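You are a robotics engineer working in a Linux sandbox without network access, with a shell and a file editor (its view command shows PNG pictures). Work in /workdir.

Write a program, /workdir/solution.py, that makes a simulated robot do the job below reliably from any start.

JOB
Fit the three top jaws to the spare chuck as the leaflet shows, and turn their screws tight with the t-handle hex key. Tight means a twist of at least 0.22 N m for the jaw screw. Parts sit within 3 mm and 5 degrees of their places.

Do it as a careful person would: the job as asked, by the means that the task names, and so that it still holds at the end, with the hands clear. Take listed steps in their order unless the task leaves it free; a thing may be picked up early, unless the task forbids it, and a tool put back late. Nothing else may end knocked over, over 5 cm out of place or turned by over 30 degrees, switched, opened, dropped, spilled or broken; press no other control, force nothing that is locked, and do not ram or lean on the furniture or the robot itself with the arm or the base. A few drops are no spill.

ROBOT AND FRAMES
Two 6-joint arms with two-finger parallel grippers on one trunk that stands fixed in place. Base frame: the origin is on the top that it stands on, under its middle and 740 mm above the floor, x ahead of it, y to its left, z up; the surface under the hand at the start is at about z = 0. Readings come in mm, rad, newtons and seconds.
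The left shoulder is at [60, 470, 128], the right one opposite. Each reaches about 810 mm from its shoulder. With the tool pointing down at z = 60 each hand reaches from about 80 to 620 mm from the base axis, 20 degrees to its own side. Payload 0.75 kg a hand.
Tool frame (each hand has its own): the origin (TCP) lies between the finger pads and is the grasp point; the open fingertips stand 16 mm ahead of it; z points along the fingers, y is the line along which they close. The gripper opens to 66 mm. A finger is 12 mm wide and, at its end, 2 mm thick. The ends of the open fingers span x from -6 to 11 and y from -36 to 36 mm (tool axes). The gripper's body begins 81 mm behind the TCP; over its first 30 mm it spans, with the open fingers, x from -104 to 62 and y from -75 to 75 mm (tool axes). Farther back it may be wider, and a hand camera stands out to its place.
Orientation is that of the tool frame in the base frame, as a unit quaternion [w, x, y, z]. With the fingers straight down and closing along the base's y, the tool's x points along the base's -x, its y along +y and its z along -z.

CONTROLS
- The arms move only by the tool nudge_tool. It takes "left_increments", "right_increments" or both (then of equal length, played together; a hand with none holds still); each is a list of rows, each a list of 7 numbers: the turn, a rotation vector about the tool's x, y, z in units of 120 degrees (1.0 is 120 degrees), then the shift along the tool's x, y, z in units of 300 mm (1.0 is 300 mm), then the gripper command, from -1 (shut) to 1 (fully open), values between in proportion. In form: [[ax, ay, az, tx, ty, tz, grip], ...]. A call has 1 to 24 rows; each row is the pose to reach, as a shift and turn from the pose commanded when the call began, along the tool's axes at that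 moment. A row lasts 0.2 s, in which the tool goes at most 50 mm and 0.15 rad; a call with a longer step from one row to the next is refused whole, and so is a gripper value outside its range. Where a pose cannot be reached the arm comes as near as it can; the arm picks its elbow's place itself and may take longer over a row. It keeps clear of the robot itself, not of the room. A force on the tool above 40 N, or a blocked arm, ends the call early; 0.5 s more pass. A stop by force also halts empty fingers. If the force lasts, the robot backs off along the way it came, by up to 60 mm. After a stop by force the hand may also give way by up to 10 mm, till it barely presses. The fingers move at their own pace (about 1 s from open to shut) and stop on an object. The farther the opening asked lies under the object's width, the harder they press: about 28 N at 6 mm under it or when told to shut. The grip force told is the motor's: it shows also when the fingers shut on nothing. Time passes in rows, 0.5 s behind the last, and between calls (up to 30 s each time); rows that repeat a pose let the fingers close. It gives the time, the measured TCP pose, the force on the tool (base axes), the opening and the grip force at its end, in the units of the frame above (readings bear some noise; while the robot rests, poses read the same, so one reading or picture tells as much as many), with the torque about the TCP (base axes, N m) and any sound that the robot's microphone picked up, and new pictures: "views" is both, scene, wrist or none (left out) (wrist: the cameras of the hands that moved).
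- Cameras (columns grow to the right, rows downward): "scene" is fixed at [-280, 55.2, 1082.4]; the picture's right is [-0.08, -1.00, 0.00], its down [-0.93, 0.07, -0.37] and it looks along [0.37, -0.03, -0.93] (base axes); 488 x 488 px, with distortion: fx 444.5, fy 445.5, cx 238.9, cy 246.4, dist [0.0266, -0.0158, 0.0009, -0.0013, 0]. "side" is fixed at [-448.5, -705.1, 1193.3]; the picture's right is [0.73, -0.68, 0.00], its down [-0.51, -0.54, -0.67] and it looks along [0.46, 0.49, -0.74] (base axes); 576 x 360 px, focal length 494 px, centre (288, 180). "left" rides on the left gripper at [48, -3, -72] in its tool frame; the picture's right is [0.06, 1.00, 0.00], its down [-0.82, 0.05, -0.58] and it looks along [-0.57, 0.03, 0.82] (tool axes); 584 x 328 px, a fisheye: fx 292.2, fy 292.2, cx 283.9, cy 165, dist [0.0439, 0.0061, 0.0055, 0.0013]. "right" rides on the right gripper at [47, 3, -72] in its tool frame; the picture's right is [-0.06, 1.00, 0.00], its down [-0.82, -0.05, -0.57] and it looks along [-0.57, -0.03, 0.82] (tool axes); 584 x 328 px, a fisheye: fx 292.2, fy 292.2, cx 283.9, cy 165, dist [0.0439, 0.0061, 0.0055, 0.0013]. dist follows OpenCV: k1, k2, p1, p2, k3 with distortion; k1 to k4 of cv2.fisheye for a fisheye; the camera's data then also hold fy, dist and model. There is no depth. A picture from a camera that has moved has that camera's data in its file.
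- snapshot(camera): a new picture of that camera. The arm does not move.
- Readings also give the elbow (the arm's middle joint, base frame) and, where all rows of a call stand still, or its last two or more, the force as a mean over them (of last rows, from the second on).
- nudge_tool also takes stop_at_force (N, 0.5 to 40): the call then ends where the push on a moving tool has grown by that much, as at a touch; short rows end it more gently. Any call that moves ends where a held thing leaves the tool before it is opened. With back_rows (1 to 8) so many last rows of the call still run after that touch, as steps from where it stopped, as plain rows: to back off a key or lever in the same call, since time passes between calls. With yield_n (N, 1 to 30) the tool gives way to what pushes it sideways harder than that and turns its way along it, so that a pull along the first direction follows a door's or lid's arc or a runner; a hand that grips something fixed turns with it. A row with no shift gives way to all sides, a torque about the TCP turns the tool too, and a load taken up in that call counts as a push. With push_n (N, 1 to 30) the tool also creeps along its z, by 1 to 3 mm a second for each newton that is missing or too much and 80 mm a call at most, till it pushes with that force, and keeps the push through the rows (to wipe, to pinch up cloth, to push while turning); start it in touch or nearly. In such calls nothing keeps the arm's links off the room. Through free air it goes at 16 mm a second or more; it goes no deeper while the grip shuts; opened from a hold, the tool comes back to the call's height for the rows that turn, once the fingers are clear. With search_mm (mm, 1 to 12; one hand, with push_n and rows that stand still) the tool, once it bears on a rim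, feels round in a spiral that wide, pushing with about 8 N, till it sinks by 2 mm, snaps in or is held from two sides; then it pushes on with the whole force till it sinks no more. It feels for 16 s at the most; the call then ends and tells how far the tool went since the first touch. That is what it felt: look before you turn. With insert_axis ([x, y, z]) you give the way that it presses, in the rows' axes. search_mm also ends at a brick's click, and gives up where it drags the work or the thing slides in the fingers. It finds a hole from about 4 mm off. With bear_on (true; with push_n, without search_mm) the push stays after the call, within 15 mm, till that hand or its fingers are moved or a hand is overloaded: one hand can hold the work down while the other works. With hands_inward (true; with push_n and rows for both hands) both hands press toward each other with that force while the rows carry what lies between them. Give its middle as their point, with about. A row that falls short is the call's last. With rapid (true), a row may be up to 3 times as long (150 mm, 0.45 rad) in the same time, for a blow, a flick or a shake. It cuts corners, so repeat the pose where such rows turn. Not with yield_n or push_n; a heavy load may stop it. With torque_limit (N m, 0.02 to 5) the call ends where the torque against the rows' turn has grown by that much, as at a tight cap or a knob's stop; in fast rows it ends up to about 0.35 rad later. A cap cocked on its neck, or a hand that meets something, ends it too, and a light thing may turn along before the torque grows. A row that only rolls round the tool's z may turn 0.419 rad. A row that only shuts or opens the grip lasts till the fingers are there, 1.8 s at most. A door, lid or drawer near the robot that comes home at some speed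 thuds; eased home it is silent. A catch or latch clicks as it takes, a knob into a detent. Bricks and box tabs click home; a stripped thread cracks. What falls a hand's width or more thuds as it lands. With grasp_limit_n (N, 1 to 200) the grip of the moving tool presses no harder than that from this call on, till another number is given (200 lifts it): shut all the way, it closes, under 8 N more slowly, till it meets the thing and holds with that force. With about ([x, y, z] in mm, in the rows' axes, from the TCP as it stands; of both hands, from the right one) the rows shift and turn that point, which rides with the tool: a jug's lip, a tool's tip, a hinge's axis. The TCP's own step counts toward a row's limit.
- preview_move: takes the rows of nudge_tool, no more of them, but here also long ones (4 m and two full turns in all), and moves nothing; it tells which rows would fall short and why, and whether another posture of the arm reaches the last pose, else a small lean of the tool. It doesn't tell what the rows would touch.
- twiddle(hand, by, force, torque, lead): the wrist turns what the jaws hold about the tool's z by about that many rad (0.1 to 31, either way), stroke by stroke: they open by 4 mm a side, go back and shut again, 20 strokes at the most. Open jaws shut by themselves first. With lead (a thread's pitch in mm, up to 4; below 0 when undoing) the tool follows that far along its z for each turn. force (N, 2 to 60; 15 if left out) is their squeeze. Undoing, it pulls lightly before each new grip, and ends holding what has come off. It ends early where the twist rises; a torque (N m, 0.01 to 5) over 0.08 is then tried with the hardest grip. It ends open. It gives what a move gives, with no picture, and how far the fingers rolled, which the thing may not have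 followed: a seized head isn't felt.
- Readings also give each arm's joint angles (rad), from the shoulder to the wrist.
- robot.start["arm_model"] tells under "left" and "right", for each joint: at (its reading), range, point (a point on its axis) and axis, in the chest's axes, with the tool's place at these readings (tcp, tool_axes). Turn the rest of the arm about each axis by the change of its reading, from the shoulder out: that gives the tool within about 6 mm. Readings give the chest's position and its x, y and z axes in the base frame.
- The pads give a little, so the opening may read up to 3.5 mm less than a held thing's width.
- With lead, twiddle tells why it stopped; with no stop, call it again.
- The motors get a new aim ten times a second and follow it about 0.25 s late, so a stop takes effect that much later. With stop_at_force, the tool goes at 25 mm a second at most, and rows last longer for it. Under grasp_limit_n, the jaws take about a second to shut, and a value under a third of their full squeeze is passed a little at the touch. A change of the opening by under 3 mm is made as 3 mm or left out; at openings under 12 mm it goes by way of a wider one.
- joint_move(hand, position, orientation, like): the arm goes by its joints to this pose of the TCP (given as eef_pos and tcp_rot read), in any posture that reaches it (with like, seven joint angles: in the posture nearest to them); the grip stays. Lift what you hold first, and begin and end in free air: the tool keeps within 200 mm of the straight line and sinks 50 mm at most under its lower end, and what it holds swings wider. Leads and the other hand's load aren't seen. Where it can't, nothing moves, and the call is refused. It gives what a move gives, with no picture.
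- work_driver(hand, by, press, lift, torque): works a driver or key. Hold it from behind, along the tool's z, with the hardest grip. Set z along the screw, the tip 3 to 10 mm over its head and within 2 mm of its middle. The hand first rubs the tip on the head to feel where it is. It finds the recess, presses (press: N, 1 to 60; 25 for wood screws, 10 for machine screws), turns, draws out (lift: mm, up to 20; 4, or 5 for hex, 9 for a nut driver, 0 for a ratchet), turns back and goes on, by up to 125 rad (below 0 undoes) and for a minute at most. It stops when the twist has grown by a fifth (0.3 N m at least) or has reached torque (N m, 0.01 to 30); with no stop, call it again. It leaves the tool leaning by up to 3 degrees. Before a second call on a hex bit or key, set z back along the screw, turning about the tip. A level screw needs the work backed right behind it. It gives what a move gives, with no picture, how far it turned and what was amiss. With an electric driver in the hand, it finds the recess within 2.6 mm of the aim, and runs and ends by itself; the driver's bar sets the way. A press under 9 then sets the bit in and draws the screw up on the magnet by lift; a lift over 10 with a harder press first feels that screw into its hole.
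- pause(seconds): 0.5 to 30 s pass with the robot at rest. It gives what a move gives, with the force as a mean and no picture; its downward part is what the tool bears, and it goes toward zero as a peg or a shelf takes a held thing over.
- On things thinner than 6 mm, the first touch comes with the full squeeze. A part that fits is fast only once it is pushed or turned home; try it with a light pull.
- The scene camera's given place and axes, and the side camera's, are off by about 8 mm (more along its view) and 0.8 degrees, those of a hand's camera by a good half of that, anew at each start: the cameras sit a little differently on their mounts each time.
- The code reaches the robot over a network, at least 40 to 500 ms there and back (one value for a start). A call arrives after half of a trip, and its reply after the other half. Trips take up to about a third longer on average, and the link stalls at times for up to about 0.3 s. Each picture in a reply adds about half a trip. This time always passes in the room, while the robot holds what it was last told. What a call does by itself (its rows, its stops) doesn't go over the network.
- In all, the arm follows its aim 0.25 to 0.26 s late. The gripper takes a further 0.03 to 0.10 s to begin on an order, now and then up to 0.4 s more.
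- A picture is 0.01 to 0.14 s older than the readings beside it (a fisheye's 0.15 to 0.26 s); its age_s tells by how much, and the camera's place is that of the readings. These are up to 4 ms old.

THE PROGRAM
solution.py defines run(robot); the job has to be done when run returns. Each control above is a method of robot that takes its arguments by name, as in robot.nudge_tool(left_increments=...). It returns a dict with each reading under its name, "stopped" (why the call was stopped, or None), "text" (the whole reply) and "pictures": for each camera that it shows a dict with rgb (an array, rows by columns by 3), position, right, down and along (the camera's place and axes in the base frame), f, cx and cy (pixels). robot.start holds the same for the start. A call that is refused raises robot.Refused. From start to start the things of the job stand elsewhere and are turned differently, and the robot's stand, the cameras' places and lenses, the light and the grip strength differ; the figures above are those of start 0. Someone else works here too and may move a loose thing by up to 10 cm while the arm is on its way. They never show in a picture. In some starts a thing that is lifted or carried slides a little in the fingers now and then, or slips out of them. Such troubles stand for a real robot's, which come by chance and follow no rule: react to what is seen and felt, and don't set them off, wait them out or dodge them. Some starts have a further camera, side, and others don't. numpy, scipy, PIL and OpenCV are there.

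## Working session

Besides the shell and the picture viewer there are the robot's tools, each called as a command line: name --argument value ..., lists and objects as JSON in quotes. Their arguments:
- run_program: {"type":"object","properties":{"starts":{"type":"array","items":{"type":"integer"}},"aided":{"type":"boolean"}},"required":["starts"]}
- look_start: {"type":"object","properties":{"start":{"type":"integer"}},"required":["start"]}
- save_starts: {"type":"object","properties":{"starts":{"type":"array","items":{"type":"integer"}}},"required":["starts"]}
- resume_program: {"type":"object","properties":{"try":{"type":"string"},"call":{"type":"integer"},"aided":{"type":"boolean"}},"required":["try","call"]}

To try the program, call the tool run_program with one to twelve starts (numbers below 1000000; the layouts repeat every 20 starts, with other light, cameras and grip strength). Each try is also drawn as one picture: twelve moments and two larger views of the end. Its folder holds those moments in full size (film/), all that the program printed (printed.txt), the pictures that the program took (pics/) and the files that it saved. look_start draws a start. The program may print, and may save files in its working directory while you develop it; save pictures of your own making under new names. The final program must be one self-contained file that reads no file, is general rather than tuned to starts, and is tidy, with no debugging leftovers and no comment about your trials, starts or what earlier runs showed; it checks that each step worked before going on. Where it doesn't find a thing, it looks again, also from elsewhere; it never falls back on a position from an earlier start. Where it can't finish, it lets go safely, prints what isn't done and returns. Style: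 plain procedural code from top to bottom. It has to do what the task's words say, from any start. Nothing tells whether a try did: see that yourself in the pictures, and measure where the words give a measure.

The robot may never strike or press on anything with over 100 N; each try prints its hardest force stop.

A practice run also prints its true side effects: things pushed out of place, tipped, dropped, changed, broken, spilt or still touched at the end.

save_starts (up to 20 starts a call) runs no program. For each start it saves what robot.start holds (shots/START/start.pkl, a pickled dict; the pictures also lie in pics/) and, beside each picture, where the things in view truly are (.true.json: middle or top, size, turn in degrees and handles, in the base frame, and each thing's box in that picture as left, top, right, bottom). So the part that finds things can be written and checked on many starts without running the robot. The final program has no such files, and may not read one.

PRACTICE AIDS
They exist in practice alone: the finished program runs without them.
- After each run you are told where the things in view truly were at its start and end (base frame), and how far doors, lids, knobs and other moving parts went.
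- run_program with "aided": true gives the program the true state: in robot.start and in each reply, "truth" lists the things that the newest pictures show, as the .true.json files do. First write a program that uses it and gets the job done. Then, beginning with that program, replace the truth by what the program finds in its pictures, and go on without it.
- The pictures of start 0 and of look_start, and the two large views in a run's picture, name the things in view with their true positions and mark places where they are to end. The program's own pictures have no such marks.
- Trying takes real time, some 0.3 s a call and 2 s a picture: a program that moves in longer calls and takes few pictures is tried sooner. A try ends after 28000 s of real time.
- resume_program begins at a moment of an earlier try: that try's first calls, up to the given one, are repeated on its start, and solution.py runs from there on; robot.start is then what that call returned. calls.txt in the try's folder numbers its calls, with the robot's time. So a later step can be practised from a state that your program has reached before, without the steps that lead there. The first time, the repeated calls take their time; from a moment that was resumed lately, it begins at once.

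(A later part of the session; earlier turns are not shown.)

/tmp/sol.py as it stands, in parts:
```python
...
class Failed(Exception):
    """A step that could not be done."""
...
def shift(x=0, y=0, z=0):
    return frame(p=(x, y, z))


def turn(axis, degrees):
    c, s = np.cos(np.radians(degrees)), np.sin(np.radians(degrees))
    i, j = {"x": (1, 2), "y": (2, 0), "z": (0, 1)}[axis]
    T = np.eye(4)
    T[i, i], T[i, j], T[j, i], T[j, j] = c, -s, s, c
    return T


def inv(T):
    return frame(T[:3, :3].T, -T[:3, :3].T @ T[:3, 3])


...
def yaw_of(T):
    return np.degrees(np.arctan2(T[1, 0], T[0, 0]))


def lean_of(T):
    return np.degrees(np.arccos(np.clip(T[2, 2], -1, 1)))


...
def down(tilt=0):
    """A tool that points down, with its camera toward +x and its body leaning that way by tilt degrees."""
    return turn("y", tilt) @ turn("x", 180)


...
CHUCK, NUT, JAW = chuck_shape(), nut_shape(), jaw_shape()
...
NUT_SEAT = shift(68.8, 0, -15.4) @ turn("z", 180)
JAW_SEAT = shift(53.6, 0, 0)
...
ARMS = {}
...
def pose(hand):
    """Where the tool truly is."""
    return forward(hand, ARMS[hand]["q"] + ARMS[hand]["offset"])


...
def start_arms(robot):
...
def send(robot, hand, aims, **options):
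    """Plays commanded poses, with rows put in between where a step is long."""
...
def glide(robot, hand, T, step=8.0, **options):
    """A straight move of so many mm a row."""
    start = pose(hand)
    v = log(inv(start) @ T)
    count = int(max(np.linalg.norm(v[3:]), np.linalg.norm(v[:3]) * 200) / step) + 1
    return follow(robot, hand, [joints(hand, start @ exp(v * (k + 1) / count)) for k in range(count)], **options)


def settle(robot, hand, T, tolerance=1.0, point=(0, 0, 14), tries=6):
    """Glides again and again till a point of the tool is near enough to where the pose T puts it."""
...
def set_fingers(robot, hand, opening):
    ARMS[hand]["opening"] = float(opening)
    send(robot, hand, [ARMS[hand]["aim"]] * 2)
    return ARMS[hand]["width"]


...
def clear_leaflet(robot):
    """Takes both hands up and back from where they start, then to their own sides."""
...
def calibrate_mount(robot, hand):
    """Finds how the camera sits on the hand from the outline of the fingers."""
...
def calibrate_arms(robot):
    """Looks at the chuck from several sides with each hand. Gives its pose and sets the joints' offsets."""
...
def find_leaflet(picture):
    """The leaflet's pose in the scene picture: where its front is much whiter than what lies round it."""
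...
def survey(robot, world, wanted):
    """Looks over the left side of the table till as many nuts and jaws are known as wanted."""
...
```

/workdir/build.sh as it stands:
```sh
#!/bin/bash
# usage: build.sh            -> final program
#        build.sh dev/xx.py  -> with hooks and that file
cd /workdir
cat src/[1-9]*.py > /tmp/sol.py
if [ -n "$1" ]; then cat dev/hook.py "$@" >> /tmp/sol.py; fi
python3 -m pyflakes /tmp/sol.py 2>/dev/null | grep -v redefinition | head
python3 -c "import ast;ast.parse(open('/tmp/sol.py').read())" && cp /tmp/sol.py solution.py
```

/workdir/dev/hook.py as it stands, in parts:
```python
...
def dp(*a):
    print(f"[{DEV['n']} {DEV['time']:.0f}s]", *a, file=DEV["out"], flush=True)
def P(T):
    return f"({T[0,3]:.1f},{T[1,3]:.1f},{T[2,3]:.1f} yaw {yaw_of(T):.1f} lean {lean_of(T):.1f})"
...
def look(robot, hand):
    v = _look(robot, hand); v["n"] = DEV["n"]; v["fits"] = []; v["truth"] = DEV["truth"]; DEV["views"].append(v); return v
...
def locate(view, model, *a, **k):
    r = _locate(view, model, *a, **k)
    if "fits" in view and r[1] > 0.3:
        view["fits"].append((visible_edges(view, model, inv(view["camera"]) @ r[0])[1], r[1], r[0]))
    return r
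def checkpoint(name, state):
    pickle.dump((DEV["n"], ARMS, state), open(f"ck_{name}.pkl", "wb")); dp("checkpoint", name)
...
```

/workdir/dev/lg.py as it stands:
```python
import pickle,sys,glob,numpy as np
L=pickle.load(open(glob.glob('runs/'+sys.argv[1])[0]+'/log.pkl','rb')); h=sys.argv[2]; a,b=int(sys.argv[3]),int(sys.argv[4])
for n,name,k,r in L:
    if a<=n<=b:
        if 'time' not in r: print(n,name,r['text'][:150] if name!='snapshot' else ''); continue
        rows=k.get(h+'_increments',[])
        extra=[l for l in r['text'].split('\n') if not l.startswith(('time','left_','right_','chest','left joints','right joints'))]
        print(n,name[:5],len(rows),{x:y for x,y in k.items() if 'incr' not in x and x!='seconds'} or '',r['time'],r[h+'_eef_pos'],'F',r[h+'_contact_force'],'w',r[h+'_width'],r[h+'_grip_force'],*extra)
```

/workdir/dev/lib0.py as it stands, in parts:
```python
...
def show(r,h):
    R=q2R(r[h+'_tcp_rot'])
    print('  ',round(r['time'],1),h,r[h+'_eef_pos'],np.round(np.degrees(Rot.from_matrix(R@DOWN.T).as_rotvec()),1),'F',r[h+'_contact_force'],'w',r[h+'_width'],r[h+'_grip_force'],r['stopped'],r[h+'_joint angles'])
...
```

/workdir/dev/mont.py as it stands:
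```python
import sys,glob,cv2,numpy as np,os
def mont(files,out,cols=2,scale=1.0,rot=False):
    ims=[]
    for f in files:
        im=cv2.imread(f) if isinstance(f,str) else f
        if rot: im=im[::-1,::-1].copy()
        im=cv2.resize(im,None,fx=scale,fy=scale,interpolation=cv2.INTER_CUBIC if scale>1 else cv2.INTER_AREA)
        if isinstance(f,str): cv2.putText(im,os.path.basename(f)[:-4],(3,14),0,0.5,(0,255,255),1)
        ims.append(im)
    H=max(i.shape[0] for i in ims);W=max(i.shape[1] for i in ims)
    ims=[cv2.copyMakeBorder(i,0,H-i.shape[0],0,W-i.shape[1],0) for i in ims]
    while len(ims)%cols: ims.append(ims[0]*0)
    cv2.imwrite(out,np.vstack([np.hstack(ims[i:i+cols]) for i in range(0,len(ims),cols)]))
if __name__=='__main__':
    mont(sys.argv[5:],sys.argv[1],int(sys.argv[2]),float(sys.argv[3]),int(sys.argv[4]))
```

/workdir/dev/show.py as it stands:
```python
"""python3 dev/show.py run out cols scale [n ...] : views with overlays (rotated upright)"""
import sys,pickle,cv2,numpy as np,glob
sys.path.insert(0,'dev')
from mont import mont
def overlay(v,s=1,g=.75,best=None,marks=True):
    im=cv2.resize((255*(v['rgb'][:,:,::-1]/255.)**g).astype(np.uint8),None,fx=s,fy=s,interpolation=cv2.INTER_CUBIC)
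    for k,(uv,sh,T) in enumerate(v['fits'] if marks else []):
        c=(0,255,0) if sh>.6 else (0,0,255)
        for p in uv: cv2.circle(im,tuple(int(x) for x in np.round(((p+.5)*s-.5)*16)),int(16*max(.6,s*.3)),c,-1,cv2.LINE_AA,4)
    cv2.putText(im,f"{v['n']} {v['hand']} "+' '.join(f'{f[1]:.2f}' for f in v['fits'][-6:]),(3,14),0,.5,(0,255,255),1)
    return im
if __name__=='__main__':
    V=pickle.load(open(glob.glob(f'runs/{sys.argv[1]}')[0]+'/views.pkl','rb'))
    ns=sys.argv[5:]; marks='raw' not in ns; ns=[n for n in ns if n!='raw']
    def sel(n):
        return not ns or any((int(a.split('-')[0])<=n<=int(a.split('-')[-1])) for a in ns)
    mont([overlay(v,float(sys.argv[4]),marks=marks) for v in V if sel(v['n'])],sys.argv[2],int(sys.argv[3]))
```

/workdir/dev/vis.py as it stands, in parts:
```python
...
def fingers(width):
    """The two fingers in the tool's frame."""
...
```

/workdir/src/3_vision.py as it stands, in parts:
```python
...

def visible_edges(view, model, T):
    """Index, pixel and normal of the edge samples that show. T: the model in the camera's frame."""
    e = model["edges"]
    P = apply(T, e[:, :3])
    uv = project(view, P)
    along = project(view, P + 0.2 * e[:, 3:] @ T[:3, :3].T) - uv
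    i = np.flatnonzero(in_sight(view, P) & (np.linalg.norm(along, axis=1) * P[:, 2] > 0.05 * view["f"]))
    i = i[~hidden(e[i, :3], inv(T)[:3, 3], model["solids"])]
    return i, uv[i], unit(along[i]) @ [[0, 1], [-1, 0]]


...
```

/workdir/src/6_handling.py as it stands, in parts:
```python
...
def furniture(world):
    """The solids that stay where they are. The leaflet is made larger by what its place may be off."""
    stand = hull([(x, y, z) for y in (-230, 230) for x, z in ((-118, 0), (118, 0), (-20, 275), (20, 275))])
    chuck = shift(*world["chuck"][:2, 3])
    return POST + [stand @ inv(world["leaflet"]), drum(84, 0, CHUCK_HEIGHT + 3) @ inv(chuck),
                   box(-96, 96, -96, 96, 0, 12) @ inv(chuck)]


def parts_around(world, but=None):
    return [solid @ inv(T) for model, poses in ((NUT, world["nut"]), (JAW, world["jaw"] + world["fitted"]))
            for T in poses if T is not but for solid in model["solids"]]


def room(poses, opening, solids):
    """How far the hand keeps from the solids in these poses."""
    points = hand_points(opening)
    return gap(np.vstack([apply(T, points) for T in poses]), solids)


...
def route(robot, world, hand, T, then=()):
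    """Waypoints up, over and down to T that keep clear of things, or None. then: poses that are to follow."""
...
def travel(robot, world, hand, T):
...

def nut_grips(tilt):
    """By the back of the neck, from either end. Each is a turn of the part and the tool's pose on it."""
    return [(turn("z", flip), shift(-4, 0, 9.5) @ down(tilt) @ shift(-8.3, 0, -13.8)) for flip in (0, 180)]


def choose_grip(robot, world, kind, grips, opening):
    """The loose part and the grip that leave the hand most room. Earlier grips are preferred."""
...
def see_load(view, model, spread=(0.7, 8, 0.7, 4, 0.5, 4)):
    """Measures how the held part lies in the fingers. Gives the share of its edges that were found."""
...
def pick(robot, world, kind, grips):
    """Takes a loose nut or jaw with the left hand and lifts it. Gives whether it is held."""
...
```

```bash
cd /workdir; cat runs/011_start8/dev.txt;python3 dev/lg.py 011_start8 left 130 150; python3 dev/show.py 011_start8 v/a.png 2 1.5
```

```text
[132 0s] start (-34.3,-0.4,0.3 yaw 0.3 lean 0.6) 11.5
[133 201s]   STOP nudge_tool stopped in row 1 (left hand): it sank and bears again, or is held from two sides; the commanded pose is now the measured one
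[133 201s] pushed (-16.8,0.1,0.4 yaw -0.4 lean 1.7) 11.5
[135 202s] load 0.63 (-4.6,0.2,24.8 yaw -0.0 lean 151.6) slot 0.87 (161.3,1.4,79.8 yaw -179.2 lean 0.1)
[135 202s] seen (-16.1,0.5,0.4 yaw -0.6 lean 1.3) 11.5
[136 204s] open (-16.1,0.4,0.4 yaw -0.6 lean 1.2) 22.3
[139 206s] up (-16.7,3.0,4.6 yaw -0.7 lean 2.1) 22.3
133 nudge 1 {'push_n': 8, 'search_mm': 3, 'insert_axis': [0.872682529837653, 0.01591560610797388, -0.48802858071876437]} 200.6 [71.8, 1.2, 87.2] F [0.4, 1.5, -1.0] w 11.5 23.8 the left tool went since the first touch: [13.3, -0.6, 0.7] stopped in row 1 (left hand): it sank and bears again, or is held from two sides; the commanded pose is now the measured one
134 pause 0  201.7 [71.9, 1.2, 87.2] F [-0.1, 0.9, -1.0] w 11.5 24.0
135 snapshot 
136 nudge 2  203.6 [71.9, 1.1, 87.2] F [1.0, -0.9, 1.5] w 22.3 0.0
137 pause 0  204.8 [71.9, 1.1, 87.2] F [-0.1, -0.8, 1.2] w 22.3 0.1
138 snapshot 
139 nudge 1  206.0 [71.3, 3.2, 91.4] F [1.3, 1.0, -2.4] w 22.3 0.1
140 pause 0  207.2 [71.3, 3.1, 91.9] F [-0.6, 2.0, -1.5] w 22.3 0.1
141 snapshot 
```

View /workdir/v/a.png

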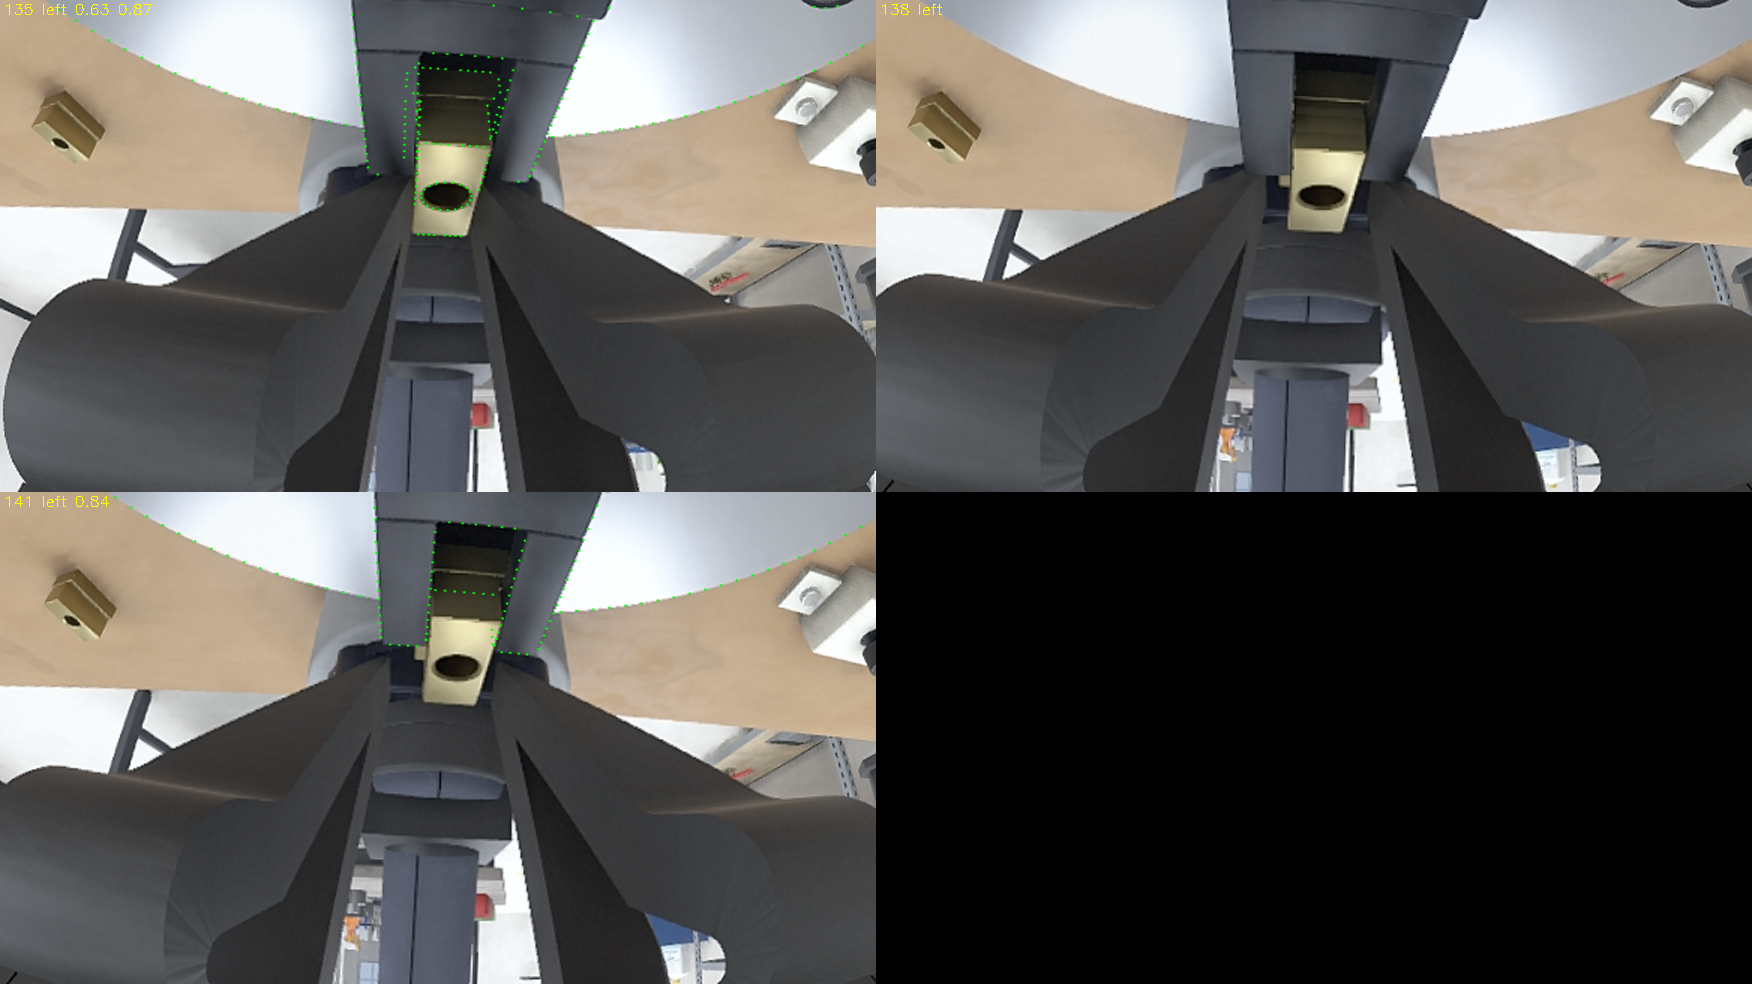

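```bash
cd /workdir; python3 - <<'E'
s=open('src/6_handling.py').read()
s=s.replace('shift(-4, 0, 9.5) @ down(tilt)','shift(-4, 0, 11) @ down(tilt)')
s=s.replace('''def nut_grips(tilt):
    """By the back of the neck, from either end. Each is a turn of the part and the tool's pose on it."""
    return [(turn("z", flip), shift(-4, 0, 11) @ down(tilt) @ shift(-8.3, 0, -13.8)) for flip in (0, 180)]


''','')
open('src/6_handling.py','w').write(s)
s=open('src/3_vision.py').read()
s=s.replace('''def visible_edges(''','''def behind(view, things):
    """The view, with what lies behind these (model, pose) pairs left out."""
    solids = [s @ inv(inv(view["camera"]) @ T) for model, T in things for s in model["solids"]]
    return dict(view, blocked=view["blocked"] + solids)


def visible_edges(''')
open('src/3_vision.py','w').write(s)
E
cat > src/7_fitting.py <<'E'
# ------------------------------------------------------------------ nuts and jaws

def on_chuck(world, slot):
    """What has been fitted so far, as (model, pose) pairs, when this slot is seen at this pose."""
    out = []
    for other in world["slots"]:
        T = slot @ turn("z", 120 * np.round((yaw_of(other["pose"]) - yaw_of(slot)) / 120))
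        out += [(model, T @ seat) for name, model, seat in (("nut", NUT, NUT_SEAT), ("jaw", JAW, JAW_SEAT))
                if other[name]]
    return out


def see_slot(view, world, slot):
    """The slot's pose as this view has it, which is what counts for a hand in this posture."""
    T, share, _ = locate(behind(view, on_chuck(world, slot)), CHUCK, slot, (0.6, 0.6, 1.5, 4, 4, 2.5), 12)
    return T if share > 0.55 else slot


def press_in(robot, hand, direction, force=8, search=3):
    """Pushes along a direction of the base frame and feels for the way in."""
    axis = ARMS[hand]["aim"][:3, :3].T @ direction
    return send(robot, hand, [ARMS[hand]["aim"]], push_n=force, search_mm=search, insert_axis=[float(x) for x in axis])


def nut_at(slot, depth, height=0.5):
    """A nut whose front lies so deep in the slot."""
    return slot @ shift(29.1 - depth, 0, height) @ NUT_SEAT


def nut_grips(robot, world, slot):
    """Grips by the back of the neck, from either end, with which the hand can get to the slot."""
    grips = []
    for tilt in (20, 27, 32, 10, 0):
        grip = shift(-4, 0, 11) @ down(tilt) @ shift(-8.3, 0, -13.8)
        poses = [nut_at(slot, depth, height) @ grip for depth, height in ((-8, 20), (-9, -2), (30, 0))]
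        if route(robot, world, "left", poses[0], poses[1:]):
            grips += [(turn("z", flip), grip) for flip in (0, 180)]
    return grips


def start_nut(robot, world, slot):
    """Slides the held nut into the slot as far as the fingers allow. Gives the slot's pose, or None."""
    hand, arm = "left", ARMS["left"]
    travel(robot, world, hand, nut_at(slot, -7, 18) @ inv(arm["load"]))
    for depth, height in ((-7, 18), (-5, 0.5), (-3, 0.5), (-3, 0.5), (-3, 0.5), (-3, 0.5)):
        settle(robot, hand, nut_at(slot, depth, height) @ inv(arm["load"]), tries=2)
        view = look(robot, hand)
        if see_load(view, NUT) < 0.5:
            return None
        slot = see_slot(view, world, slot)
        if depth > -4:
            settle(robot, hand, nut_at(slot, depth, height) @ inv(arm["load"]), 0.7, inv(nut_at(slot, 0)) [:3, 3] * 0)
            press_in(robot, hand, -slot[:3, 0])
            if (inv(nut_at(slot, 0)) @ pose(hand) @ arm["load"])[0, 3] > 8:
                return slot
    return None


def see_nut(view, world, slot, depth):
    """How deep the nut lies in the slot, or None if it does not show there."""
    guess = nut_at(slot, depth, 0)
    T, share, _ = locate(behind(view, [(CHUCK, slot)]), NUT, guess, (1.5, 3, 2, 20, 0.6, 0.5), 3,
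                         [shift(x) for x in range(-16, 17, 2)])
    return depth + (inv(guess) @ T)[0, 3] if share > 0.5 else None


def push_nut_home(robot, world, slot):
    """Lets go of the nut and pushes it to the slot's end with the shut fingers."""
    hand, arm = "left", ARMS["left"]
    nut = pose(hand) @ arm["load"]
    depth = (inv(nut_at(slot, 0)) @ nut)[0, 3]
    tilt = 180 - lean_of(pose(hand))
    pusher = shift(-15 - 7.3 * np.tan(np.radians(tilt + 11.3)), 0, 11) @ down(tilt) @ shift(-8.3, 0, -13.8)
    set_fingers(robot, hand, 24)
    arm["load"] = None
    glide(robot, hand, nut_at(slot, depth - 4, 1.5) @ pusher, step=4)
    settle(robot, hand, nut_at(slot, depth - 4, 0) @ pusher, 1.5)
    set_fingers(robot, hand, 0)
    for beyond in (3, 5, 7):
        glide(robot, hand, nut_at(slot, 29.1 + beyond, 0) @ pusher, step=2, free=False, stop_at_force=22)
        glide(robot, hand, nut_at(slot, 23, 0) @ pusher, step=3)
        view = look(robot, hand)
        slot = see_slot(view, world, slot)
        depth = see_nut(view, world, slot, 29.1)
        dp("nut depth", depth)
        if depth is None or depth > 28.3:
            break
    glide(robot, hand, shift(z=40) @ pose(hand))
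    return depth is not None and depth > 28.3


def fit_nut(robot, world, slot):
    grips = nut_grips(robot, world, slot["pose"])
    for _ in range(6):
        survey(robot, world, {kind: sum(not s[kind] for s in world["slots"]) for kind in ("nut", "jaw")})
        if pick(robot, world, "nut", grips):
            seen = start_nut(robot, world, slot["pose"])
            if seen is not None and push_nut_home(robot, world, seen):
                slot["nut"] = True
                return
            raise Failed("nut")
    raise Failed("a T-nut could not be slid into its slot")


def jaw_grips(robot, world, slot):
    """Grips across the jaw, over its weight, with which the hand can get to its seat."""
    grips = []
    for heading, tilt in ((180, 10), (180, 20), (180, 0), (0, 10), (0, 0), (180, 28), (180, -10), (0, 20), (0, -10)):
        grip = shift(-2, 0, 21) @ turn("z", heading) @ down(tilt) @ shift(-2, 0, -2)
        poses = [slot @ shift(z=z) @ JAW_SEAT @ grip for z in (50, -2)]
        if room(poses, 44, furniture(world)[:3] + parts_around(world)) > 3 and route(robot, world, "left", poses[0], poses[1:]):
            grips.append((np.eye(4), grip))
    return grips


def set_jaw(robot, world, slot):
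    """Sets the held jaw on its master jaw. Gives whether it sits there."""
    hand, arm = "left", ARMS["left"]
    travel(robot, world, hand, slot @ shift(z=48) @ JAW_SEAT @ inv(arm["load"]))
    for height in (48, 14, 6, 6, 6, 6):
        settle(robot, hand, slot @ shift(z=height) @ JAW_SEAT @ inv(arm["load"]), tries=2)
        view = look(robot, hand)
        if see_load(view, JAW) < 0.5:
            return False
        slot = see_slot(view, world, slot)
        dp("jaw at", P(inv(slot @ JAW_SEAT) @ pose(hand) @ arm["load"]), P(slot), P(inv(arm["load"])))
        if height < 10:
            settle(robot, hand, slot @ shift(z=4.5) @ JAW_SEAT @ inv(arm["load"]), 0.7)
            dp("jaw at", P(inv(slot @ JAW_SEAT) @ pose(hand) @ arm["load"]))
            press_in(robot, hand, np.array([0, 0, -1.0]))
            view = look(robot, hand)
            see_load(view, JAW)
            slot = see_slot(view, world, slot)
            off = inv(slot @ JAW_SEAT) @ pose(hand) @ arm["load"]
            dp("jaw pressed", P(off))
            if off[2, 3] < 1.4 and lean_of(off) < 2:
                set_fingers(robot, hand, 44)
                arm["load"] = None
                glide(robot, hand, shift(z=50) @ pose(hand))
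                return True
    return False


def fit_jaw(robot, world, slot):
    grips = jaw_grips(robot, world, slot["pose"])
    for _ in range(6):
        survey(robot, world, {"jaw": sum(not s["jaw"] for s in world["slots"])})
        if pick(robot, world, "jaw", grips):
            if set_jaw(robot, world, slot["pose"]):
                slot["jaw"] = True
                world["fitted"].append(slot["pose"] @ JAW_SEAT)
                return
            raise Failed("jaw")
    raise Failed("a top jaw could not be set on its master jaw")


E
sed -i 's/0.7, inv(nut_at(slot, 0)) \[:3, 3\] \* 0)/0.7, apply(arm["load"], (15, 0, 4)))/' src/7_fitting.py
cat >> dev/hook.py <<'E'
def trace(name, show=lambda r: r):
    f = globals()[name]
    def g(*a, **k):
        r = f(*a, **k)
        dp(name, show(r)); return r
    globals()[name] = g
trace("pick", lambda r: (r, ARMS["left"]["width"], ARMS["left"]["load"] is not None and P(inv(ARMS["left"]["load"]))))
trace("press_in", lambda r: [l for l in r["text"].split("\n") if "since" in l])
trace("choose_grip", lambda r: r and (P(r[0] @ r[1]), round(180 - lean_of(r[2])), round(yaw_of(r[2]))))
trace("nut_grips", lambda r: [round(180 - lean_of(g)) for f, g in r[::2]])
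trace("jaw_grips", lambda r: [(round(yaw_of(g)), round(180 - lean_of(g))) for f, g in r])
E
cat > dev/r4.py <<'E'
def main(robot):
    start_arms(robot)
    world = {"leaflet": find_leaflet(robot.start["pictures"]["scene"])[1], "nut": [], "jaw": [], "fitted": []}
    clear_leaflet(robot)
    for h in ARMS:
        calibrate_mount(robot, h)
    world["chuck"] = chuck = calibrate_arms(robot)
    dp("chuck", P(chuck), ARMS["left"]["offset"], ARMS["right"]["offset"])
    poses = [chuck @ turn("z", a) for a in (0, 120, 240)]
    world["slots"] = [{"pose": T, "nut": False, "jaw": False} for T in sorted(poses, key=lambda T: T[0, 0] + 0.3 * T[1, 0])]
    checkpoint("cal", world)
    for k, slot in enumerate(world["slots"]):
        fit_nut(robot, world, slot); checkpoint(f"nut{k}", world)
    for k, slot in enumerate(world["slots"]):
        fit_jaw(robot, world, slot); checkpoint(f"jaw{k}", world)
E
./build.sh dev/r4.py
```

```text
(no output)
```

run_program --starts '[8,0]' --aided true

```text
start 8: the program ran to its end; ended at 1233 s after 969 calls; force stops 1, the hardest at 40 N; side effects: none; picture: runs/012_start8/film.png
truly, at the start (base frame, mm): t-nut middle [15.0, 172.0, 9.0], turned 12.0 degrees; top jaw middle [185.0, 137.0, 20.0], turned 33.0 degrees; t-nut middle [4.0, 232.0, 9.0], turned -18.0 degrees; top jaw middle [177.0, 238.0, 20.0], turned -30.0 degrees; t-nut middle [55.0, 306.0, 9.0], turned -3.0 degrees; top jaw middle [248.0, 365.0, 20.0], turned -26.0 degrees; jaw screw middle [50.0, -195.0, 21.0], turned -90.0 degrees; jaw screw middle [50.0, -240.0, 21.0], turned -90.0 degrees; jaw screw middle [50.0, -285.0, 21.0], turned -90.0 degrees; t-handle hex key middle [180.0, -250.0, 57.0], turned -90.0 degrees
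truly, at the end (base frame, mm): t-nut middle [90.0, 0.0, 72.0], turned 0.0 degrees; top jaw middle [185.0, 137.0, 20.0], turned 33.0 degrees; t-nut middle [275.0, 203.0, 9.0], turned 105.0 degrees; top jaw middle [177.0, 238.0, 20.0], turned -30.0 degrees; t-nut middle [194.0, -60.0, 72.0], turned 121.0 degrees; top jaw middle [248.0, 365.0, 20.0], turned -26.0 degrees; jaw screw middle [50.0, -195.0, 21.0], turned -90.0 degrees; jaw screw middle [50.0, -240.0, 21.0], turned -90.0 degrees; jaw screw middle [50.0, -285.0, 21.0], turned -90.0 degrees; t-handle hex key middle [180.0, -250.0, 57.0], turned -90.0 degrees; leaflet middle [411.0, 35.0, 133.0], turned -82.0 degrees
Traceback (most recent call last):
  File "solution.py", line 1050, in run
    main(Spy(robot))
    ~~~~^^^^^^^^^^^^
  File "solution.py", line 1080, in main
    fit_jaw(robot, world, slot); checkpoint(f"jaw{k}", world)
    ~~~~~~~^^^^^^^^^^^^^^^^^^^^
  File "solution.py", line 1002, in fit_jaw
    raise Failed("a top jaw could not be set on its master jaw")
<run_path>.Failed: a top jaw could not be set on its master jaw

calls 969 time 1217 cpu 127

start 0: the program ran to its end; ended at 238 s after 162 calls; force stops 0; side effects: t nut is still touched; picture: runs/012_start0/film.png
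truly, at the start (base frame, mm): t-nut middle [34.0, 176.0, 9.0], turned -36.0 degrees; top jaw middle [206.0, 184.0, 20.0], turned -16.0 degrees; t-nut middle [174.0, 255.0, 9.0], turned -34.0 degrees; top jaw middle [112.0, 175.0, 20.0], turned 20.0 degrees; t-nut middle [177.0, 342.0, 9.0], turned -16.0 degrees; top jaw middle [243.0, 339.0, 20.0], turned -35.0 degrees; jaw screw middle [50.0, -195.0, 21.0], turned -90.0 degrees; jaw screw middle [50.0, -240.0, 21.0], turned -90.0 degrees; jaw screw middle [50.0, -285.0, 21.0], turned -90.0 degrees; t-handle hex key middle [180.0, -250.0, 57.0], turned -90.0 degrees; leaflet middle [463.0, -22.0, 133.0], turned -101.0 degrees
truly, at the end (base frame, mm): top jaw middle [206.0, 184.0, 20.0], turned -16.0 degrees; t-nut middle [206.0, -88.0, 56.0], turned -59.0 degrees; top jaw middle [112.0, 175.0, 20.0], turned 20.0 degrees; t-nut middle [177.0, 342.0, 9.0], turned -16.0 degrees; top jaw middle [243.0, 339.0, 20.0], turned -35.0 degrees; jaw screw middle [50.0, -195.0, 21.0], turned -90.0 degrees; jaw screw middle [50.0, -240.0, 21.0], turned -90.0 degrees; jaw screw middle [50.0, -285.0, 21.0], turned -90.0 degrees; t-handle hex key middle [180.0, -250.0, 57.0], turned -90.0 degrees; leaflet middle [463.0, -22.0, 133.0], turned -101.0 degrees
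Traceback (most recent call last):
  File "solution.py", line 1050, in run
    main(Spy(robot))
    ~~~~^^^^^^^^^^^^
  File "solution.py", line 1078, in main
    fit_nut(robot, world, slot); checkpoint(f"nut{k}", world)
    ~~~~~~~^^^^^^^^^^^^^^^^^^^^
  File "solution.py", line 949, in fit_nut
    raise Failed("nut")
<run_path>.Failed: nut

calls 162 time 237 cpu 10
```

```bash
cd /workdir; cut -c1-220 runs/012_start8/dev.txt | head -50; echo; cut -c1-220 runs/012_start0/dev.txt | head -20
```

```text
[53 92s] chuck (160.7,0.5,79.0 yaw -59.3 lean 0.0) [ 0.3 -0.2  0.2 -0.8 -0.1  0.9] [-0.5 -0.2  0.6  2.1 -0.9  2.2]
[53 92s] checkpoint cal
[61 92s] nut_grips [27, 32]
[188 256s] choose_grip ('(14.3,168.1,-1.7 yaw 12.6 lean 0.0)', 27, 0)
[203 278s] pick (True, 11.5, '(-6.5,-0.1,25.5 yaw -0.0 lean 153.7)')
[223 307s]   STOP nudge_tool stopped in row 1 (left hand): it sank and bears again, or is held from two sides; the commanded pose is now the measured one
[223 307s] press_in ['the left tool went since the first touch: [15.8, -1.1, 0.8]']
[233 321s] nut depth 28.318681155628333
[234 324s] checkpoint nut0
[237 324s] nut_grips [20, 27, 32]
[365 493s] choose_grip ('(54.5,306.6,-0.9 yaw -2.8 lean 0.0)', 20, 0)
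[380 516s] pick (True, 11.5, '(-8.4,0.0,24.1 yaw 0.1 lean 160.9)')
[397 556s] press_in ['the left tool went since the first touch: [-0.4, 0.6, 0.4]']
[399 559s]   STOP nudge_tool stopped in row 3 (left hand): the force on the tool passed its limit at 40 N (the readings are from after the stop); the commanded pose is now the measured one
[408 572s] nut depth 29.26168284847339
[409 574s] checkpoint nut1
[414 574s] nut_grips [20, 27, 32, 10, 0]
[541 744s] choose_grip None
[541 744s] pick (False, 0.0, False)
[668 914s] choose_grip None
[668 914s] pick (False, 0.0, False)
[795 1084s] choose_grip None
[795 1084s] pick (False, 0.0, False)
[826 1126s] choose_grip ('(9.6,229.9,9.7 yaw 175.6 lean 0.0)', 20, 0)
[844 1152s] pick (True, 11.5, '(-7.5,-0.1,26.5 yaw 0.3 lean 159.9)')
[866 1190s]   STOP nudge_tool stopped in row 1 (left hand): it sank and bears again, or is held from two sides; the commanded pose is now the measured one
[866 1190s] press_in ['the left tool went since the first touch: [-3.4, -4.2, 5.9]']
[874 1203s]   STOP nudge_tool stopped in row 1 (left hand): it sank and bears again, or is held from two sides; the commanded pose is now the measured one
[874 1203s] press_in ['the left tool went since the first touch: [-5.8, -7.0, 2.3]']
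[882 1215s] nut depth 38.429451972610146
[883 1217s] checkpoint nut2
[897 1217s] jaw_grips [(0, 10), (0, 0), (0, 20), (0, 10)]
[909 1217s] choose_grip None
[909 1217s] pick (False, 0.0, False)
[921 1217s] choose_grip None
[921 1217s] pick (False, 0.0, False)
[933 1217s] choose_grip None
[933 1217s] pick (False, 0.0, False)
[945 1217s] choose_grip None
[945 1217s] pick (False, 0.0, False)
[957 1217s] choose_grip None
[957 1217s] pick (False, 0.0, False)
[969 1217s] choose_grip None
[969 1217s] pick (False, 0.0, False)
[969 1217s] Traceback (most recent call last):
  File "solution.py", line 1050, in run
    main(Spy(robot))
    ~~~~^^^^^^^^^^^^
  File "solution.py", line 1080, in main
    fit_jaw(robot, world, slot); checkpoint(f"jaw{k}", world)

[46 80s] chuck (159.7,0.1,79.0 yaw 59.7 lean 0.0) [-0.8 -0.2 -0.2  0.4 -1.4 -0. ] [ 0.5 -0.2  0.3 -1.3 -0.7 -2.2]
[46 80s] checkpoint cal
[53 80s] nut_grips [20, 27, 32]
[71 100s] choose_grip ('(35.2,175.2,0.4 yaw 144.6 lean 0.0)', 20, 0)
[88 123s] pick (True, 11.4, '(-7.2,0.1,24.6 yaw -0.1 lean 161.3)')
[106 150s]   STOP nudge_tool stopped in row 1 (left hand): it sank and bears again, or is held from two sides; the commanded pose is now the measured one
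[106 150s] press_in ['the left tool went since the first touch: [14.8, -0.3, -0.3]']
[116 164s] nut depth 29.42575347699877
[117 166s] checkpoint nut0
[120 166s] nut_grips [20, 27, 32]
[121 166s] choose_grip ('(178.4,252.3,-1.3 yaw 145.4 lean 0.0)', 20, 0)
[136 188s] pick (True, 11.4, '(-9.0,0.0,24.5 yaw 0.4 lean 160.8)')
[158 233s] press_in ['the left tool went since the first touch: [-5.0, 4.4, -0.9]']
[162 237s] Traceback (most recent call last):
  File "solution.py", line 1050, in run
    main(Spy(robot))
    ~~~~^^^^^^^^^^^^
  File "solution.py", line 1078, in main
    fit_nut(robot, world, slot); checkpoint(f"nut{k}", world)
    ~~~~~~~^^^^^^^^^^^^^^^^^^^^
```

View /workdir/runs/012_start8/film.png

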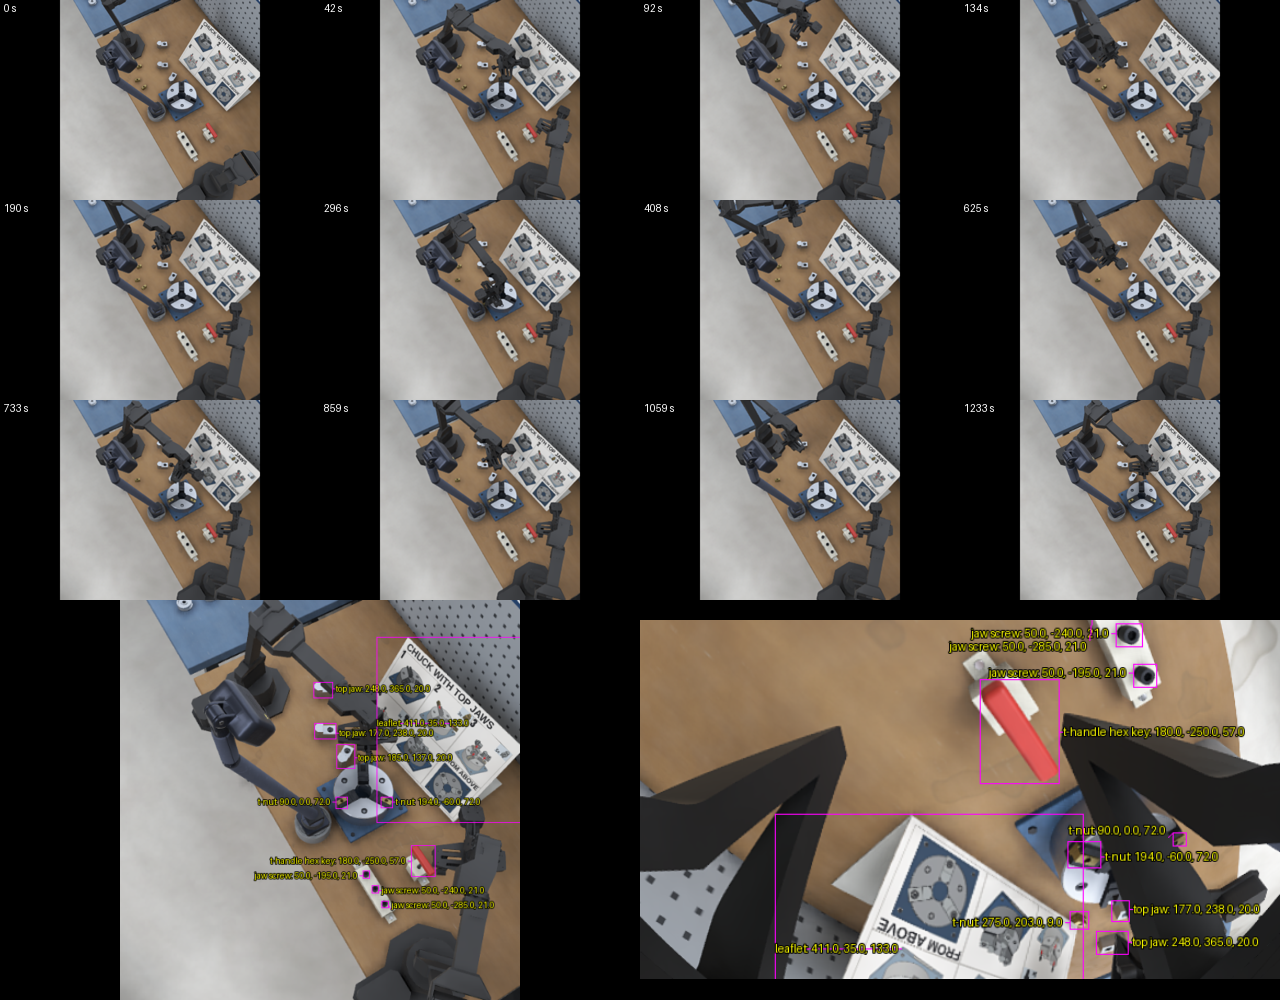

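```bash
cd /workdir; python3 dev/lg.py 012_start8 left 384 408 | cut -c1-260 | sed 's/.insert_axis.: \[[^]]*\]//' ; echo; python3 dev/lg.py 012_start0 left 140 162 | cut -c1-260| sed 's/.insert_axis.: \[[^]]*\]//'; python3 dev/show.py 012_start8 v/a.png 3 1 384-410 850-883
```

```text
384 nudge 8  526.7 [217.4, -98.0, 107.4] F [0.2, -1.0, 1.6] w 11.5 24.9
385 nudge 2  527.8 [217.6, -98.0, 102.7] F [2.0, -9.6, 0.2] w 11.5 23.7
386 nudge 2  528.9 [217.2, -96.2, 102.2] F [0.9, -1.0, -3.4] w 11.5 24.3
387 pause 0  530.0 [217.4, -96.2, 103.1] F [-0.7, -0.8, -2.7] w 11.5 23.9
388 snapshot 
389 nudge 3  531.7 [217.0, -97.2, 89.1] F [2.8, -9.1, -1.0] w 11.5 23.6
390 nudge 2  532.8 [215.6, -96.6, 88.8] F [2.1, -7.6, -0.1] w 11.5 24.3
391 pause 0  533.9 [215.6, -96.5, 88.9] F [1.5, -8.3, -0.7] w 11.5 24.4
392 snapshot 
393 nudge 2  535.4 [213.1, -95.4, 88.5] F [1.9, -7.9, -1.7] w 11.5 23.0
394 nudge 2  536.4 [214.3, -94.6, 88.7] F [2.3, -7.8, -1.1] w 11.5 24.3
395 pause 0  537.6 [214.3, -94.3, 88.8] F [0.6, -9.2, -1.1] w 11.5 24.7
396 snapshot 
397 nudge 1 {'push_n': 8, 'search_mm': 3, } 556.4 [204.6, -77.1, 89.0] F [7.0, -16.7, 7.7] w 11.5 24.1 the left tool went since the first touch: [-0.4, 0.6, 0.4]
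398 nudge 2  557.9 [204.5, -77.1, 89.2] F [-0.9, 1.4, -0.5] w 24.5 0.0 left hand out of reach, approached as far as the arm can: row 1 (row 1: the arm can't take that pose from this posture; short by 0.0 mm and 0.052 rad)
399 nudge 7  559.2 [203.8, -75.0, 90.2] F [-0.3, 2.6, -1.2] w 24.5 0.0 stops so far: 1, the hardest at 40 N stopped in row 3 (left hand): the force on the tool passed its limit at 40 N (the readings are from after the stop); the commanded pose is now the measu
400 nudge 5  560.9 [214.6, -95.1, 93.0] F [-2.1, 7.4, -0.2] w 24.5 0.1 stops so far: 1, the hardest at 40 N
401 nudge 2  561.9 [214.8, -95.7, 92.3] F [-1.8, 5.7, -1.4] w 24.5 0.0 stops so far: 1, the hardest at 40 N
402 nudge 2  563.0 [213.1, -94.0, 87.9] F [-0.1, -4.1, 0.9] w 24.5 0.0 stops so far: 1, the hardest at 40 N
403 nudge 2  564.1 [214.4, -94.4, 90.2] F [-0.9, 4.0, -1.7] w 24.5 0.1 stops so far: 1, the hardest at 40 N
404 nudge 2  565.5 [214.8, -94.5, 91.1] F [-1.3, 2.9, -2.6] w 0.0 17.0 stops so far: 1, the hardest at 40 N
405 nudge 12 {'stop_at_force': 22} 568.8 [205.2, -77.4, 91.5] F [2.7, -8.3, -0.4] w 0.0 16.8 stops so far: 1, the hardest at 40 N
406 nudge 4  570.3 [207.5, -84.9, 91.1] F [-2.0, 6.1, -0.2] w 0.0 16.7 stops so far: 1, the hardest at 40 N
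407 pause 0  571.5 [207.7, -85.1, 91.3] F [-1.9, 7.0, -1.0] w 0.0 17.2 stops so far: 1, the hardest at 40 N
408 snapshot 

140 nudge 8  199.2 [223.4, -91.5, 104.0] F [0.9, -1.3, 1.9] w 11.4 28.0
141 nudge 2  200.3 [221.2, -91.6, 99.5] F [-1.2, 3.0, 0.6] w 11.4 28.1
142 nudge 2  201.3 [219.5, -91.7, 99.2] F [-1.0, -0.6, -2.1] w 11.4 28.2
143 pause 0  202.5 [219.5, -91.8, 99.9] F [0.5, -0.3, -3.1] w 11.4 27.7
144 snapshot 
145 nudge 4  204.2 [220.7, -91.5, 86.8] F [1.1, -2.1, 1.3] w 11.4 27.7
146 nudge 2  205.3 [220.4, -90.9, 82.9] F [0.4, -1.9, 1.3] w 11.4 27.4
147 pause 0  206.4 [220.1, -90.8, 82.4] F [1.7, -2.0, 1.3] w 11.4 28.2
148 snapshot 
149 nudge 2  207.8 [219.6, -88.6, 83.1] F [2.1, -8.5, -0.5] w 11.4 27.7
150 pause 0  208.9 [219.2, -87.3, 83.2] F [2.1, -5.3, -1.6] w 11.4 28.2
151 snapshot 
152 nudge 2  210.3 [219.8, -88.4, 84.4] F [-1.9, 8.7, -1.4] w 11.4 28.3
153 nudge 2  211.4 [218.5, -88.9, 82.2] F [-1.6, 7.5, -2.1] w 11.4 28.2
154 nudge 2  212.6 [221.2, -88.0, 82.9] F [1.7, -7.1, -1.1] w 11.4 27.9
155 nudge 2  213.8 [219.7, -89.0, 86.4] F [-1.3, 6.7, -2.4] w 11.4 27.5
156 nudge 2  214.8 [219.1, -89.0, 84.6] F [0.2, -1.8, 1.5] w 11.4 28.4
157 nudge 2  215.9 [218.7, -88.0, 81.8] F [1.2, -2.0, 1.0] w 11.4 27.5
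158 nudge 1 {'push_n': 8, 'search_mm': 3, } 233.3 [215.2, -80.5, 70.0] F [9.8, -14.2, 3.0] w 11.4 28.2 the left tool went since the first touch: [-5.0, 4.4, -0.9]
159 nudge 4  234.8 [211.5, -79.1, 75.2] F [1.7, 3.8, -2.7] w 11.4 28.1
160 nudge 3  236.1 [210.5, -79.5, 72.0] F [3.3, 0.4, -3.4] w 11.4 28.0
161 pause 0  237.2 [210.5, -79.5, 72.0] F [2.1, -0.8, -3.5] w 11.4 28.1
162 snapshot 
```

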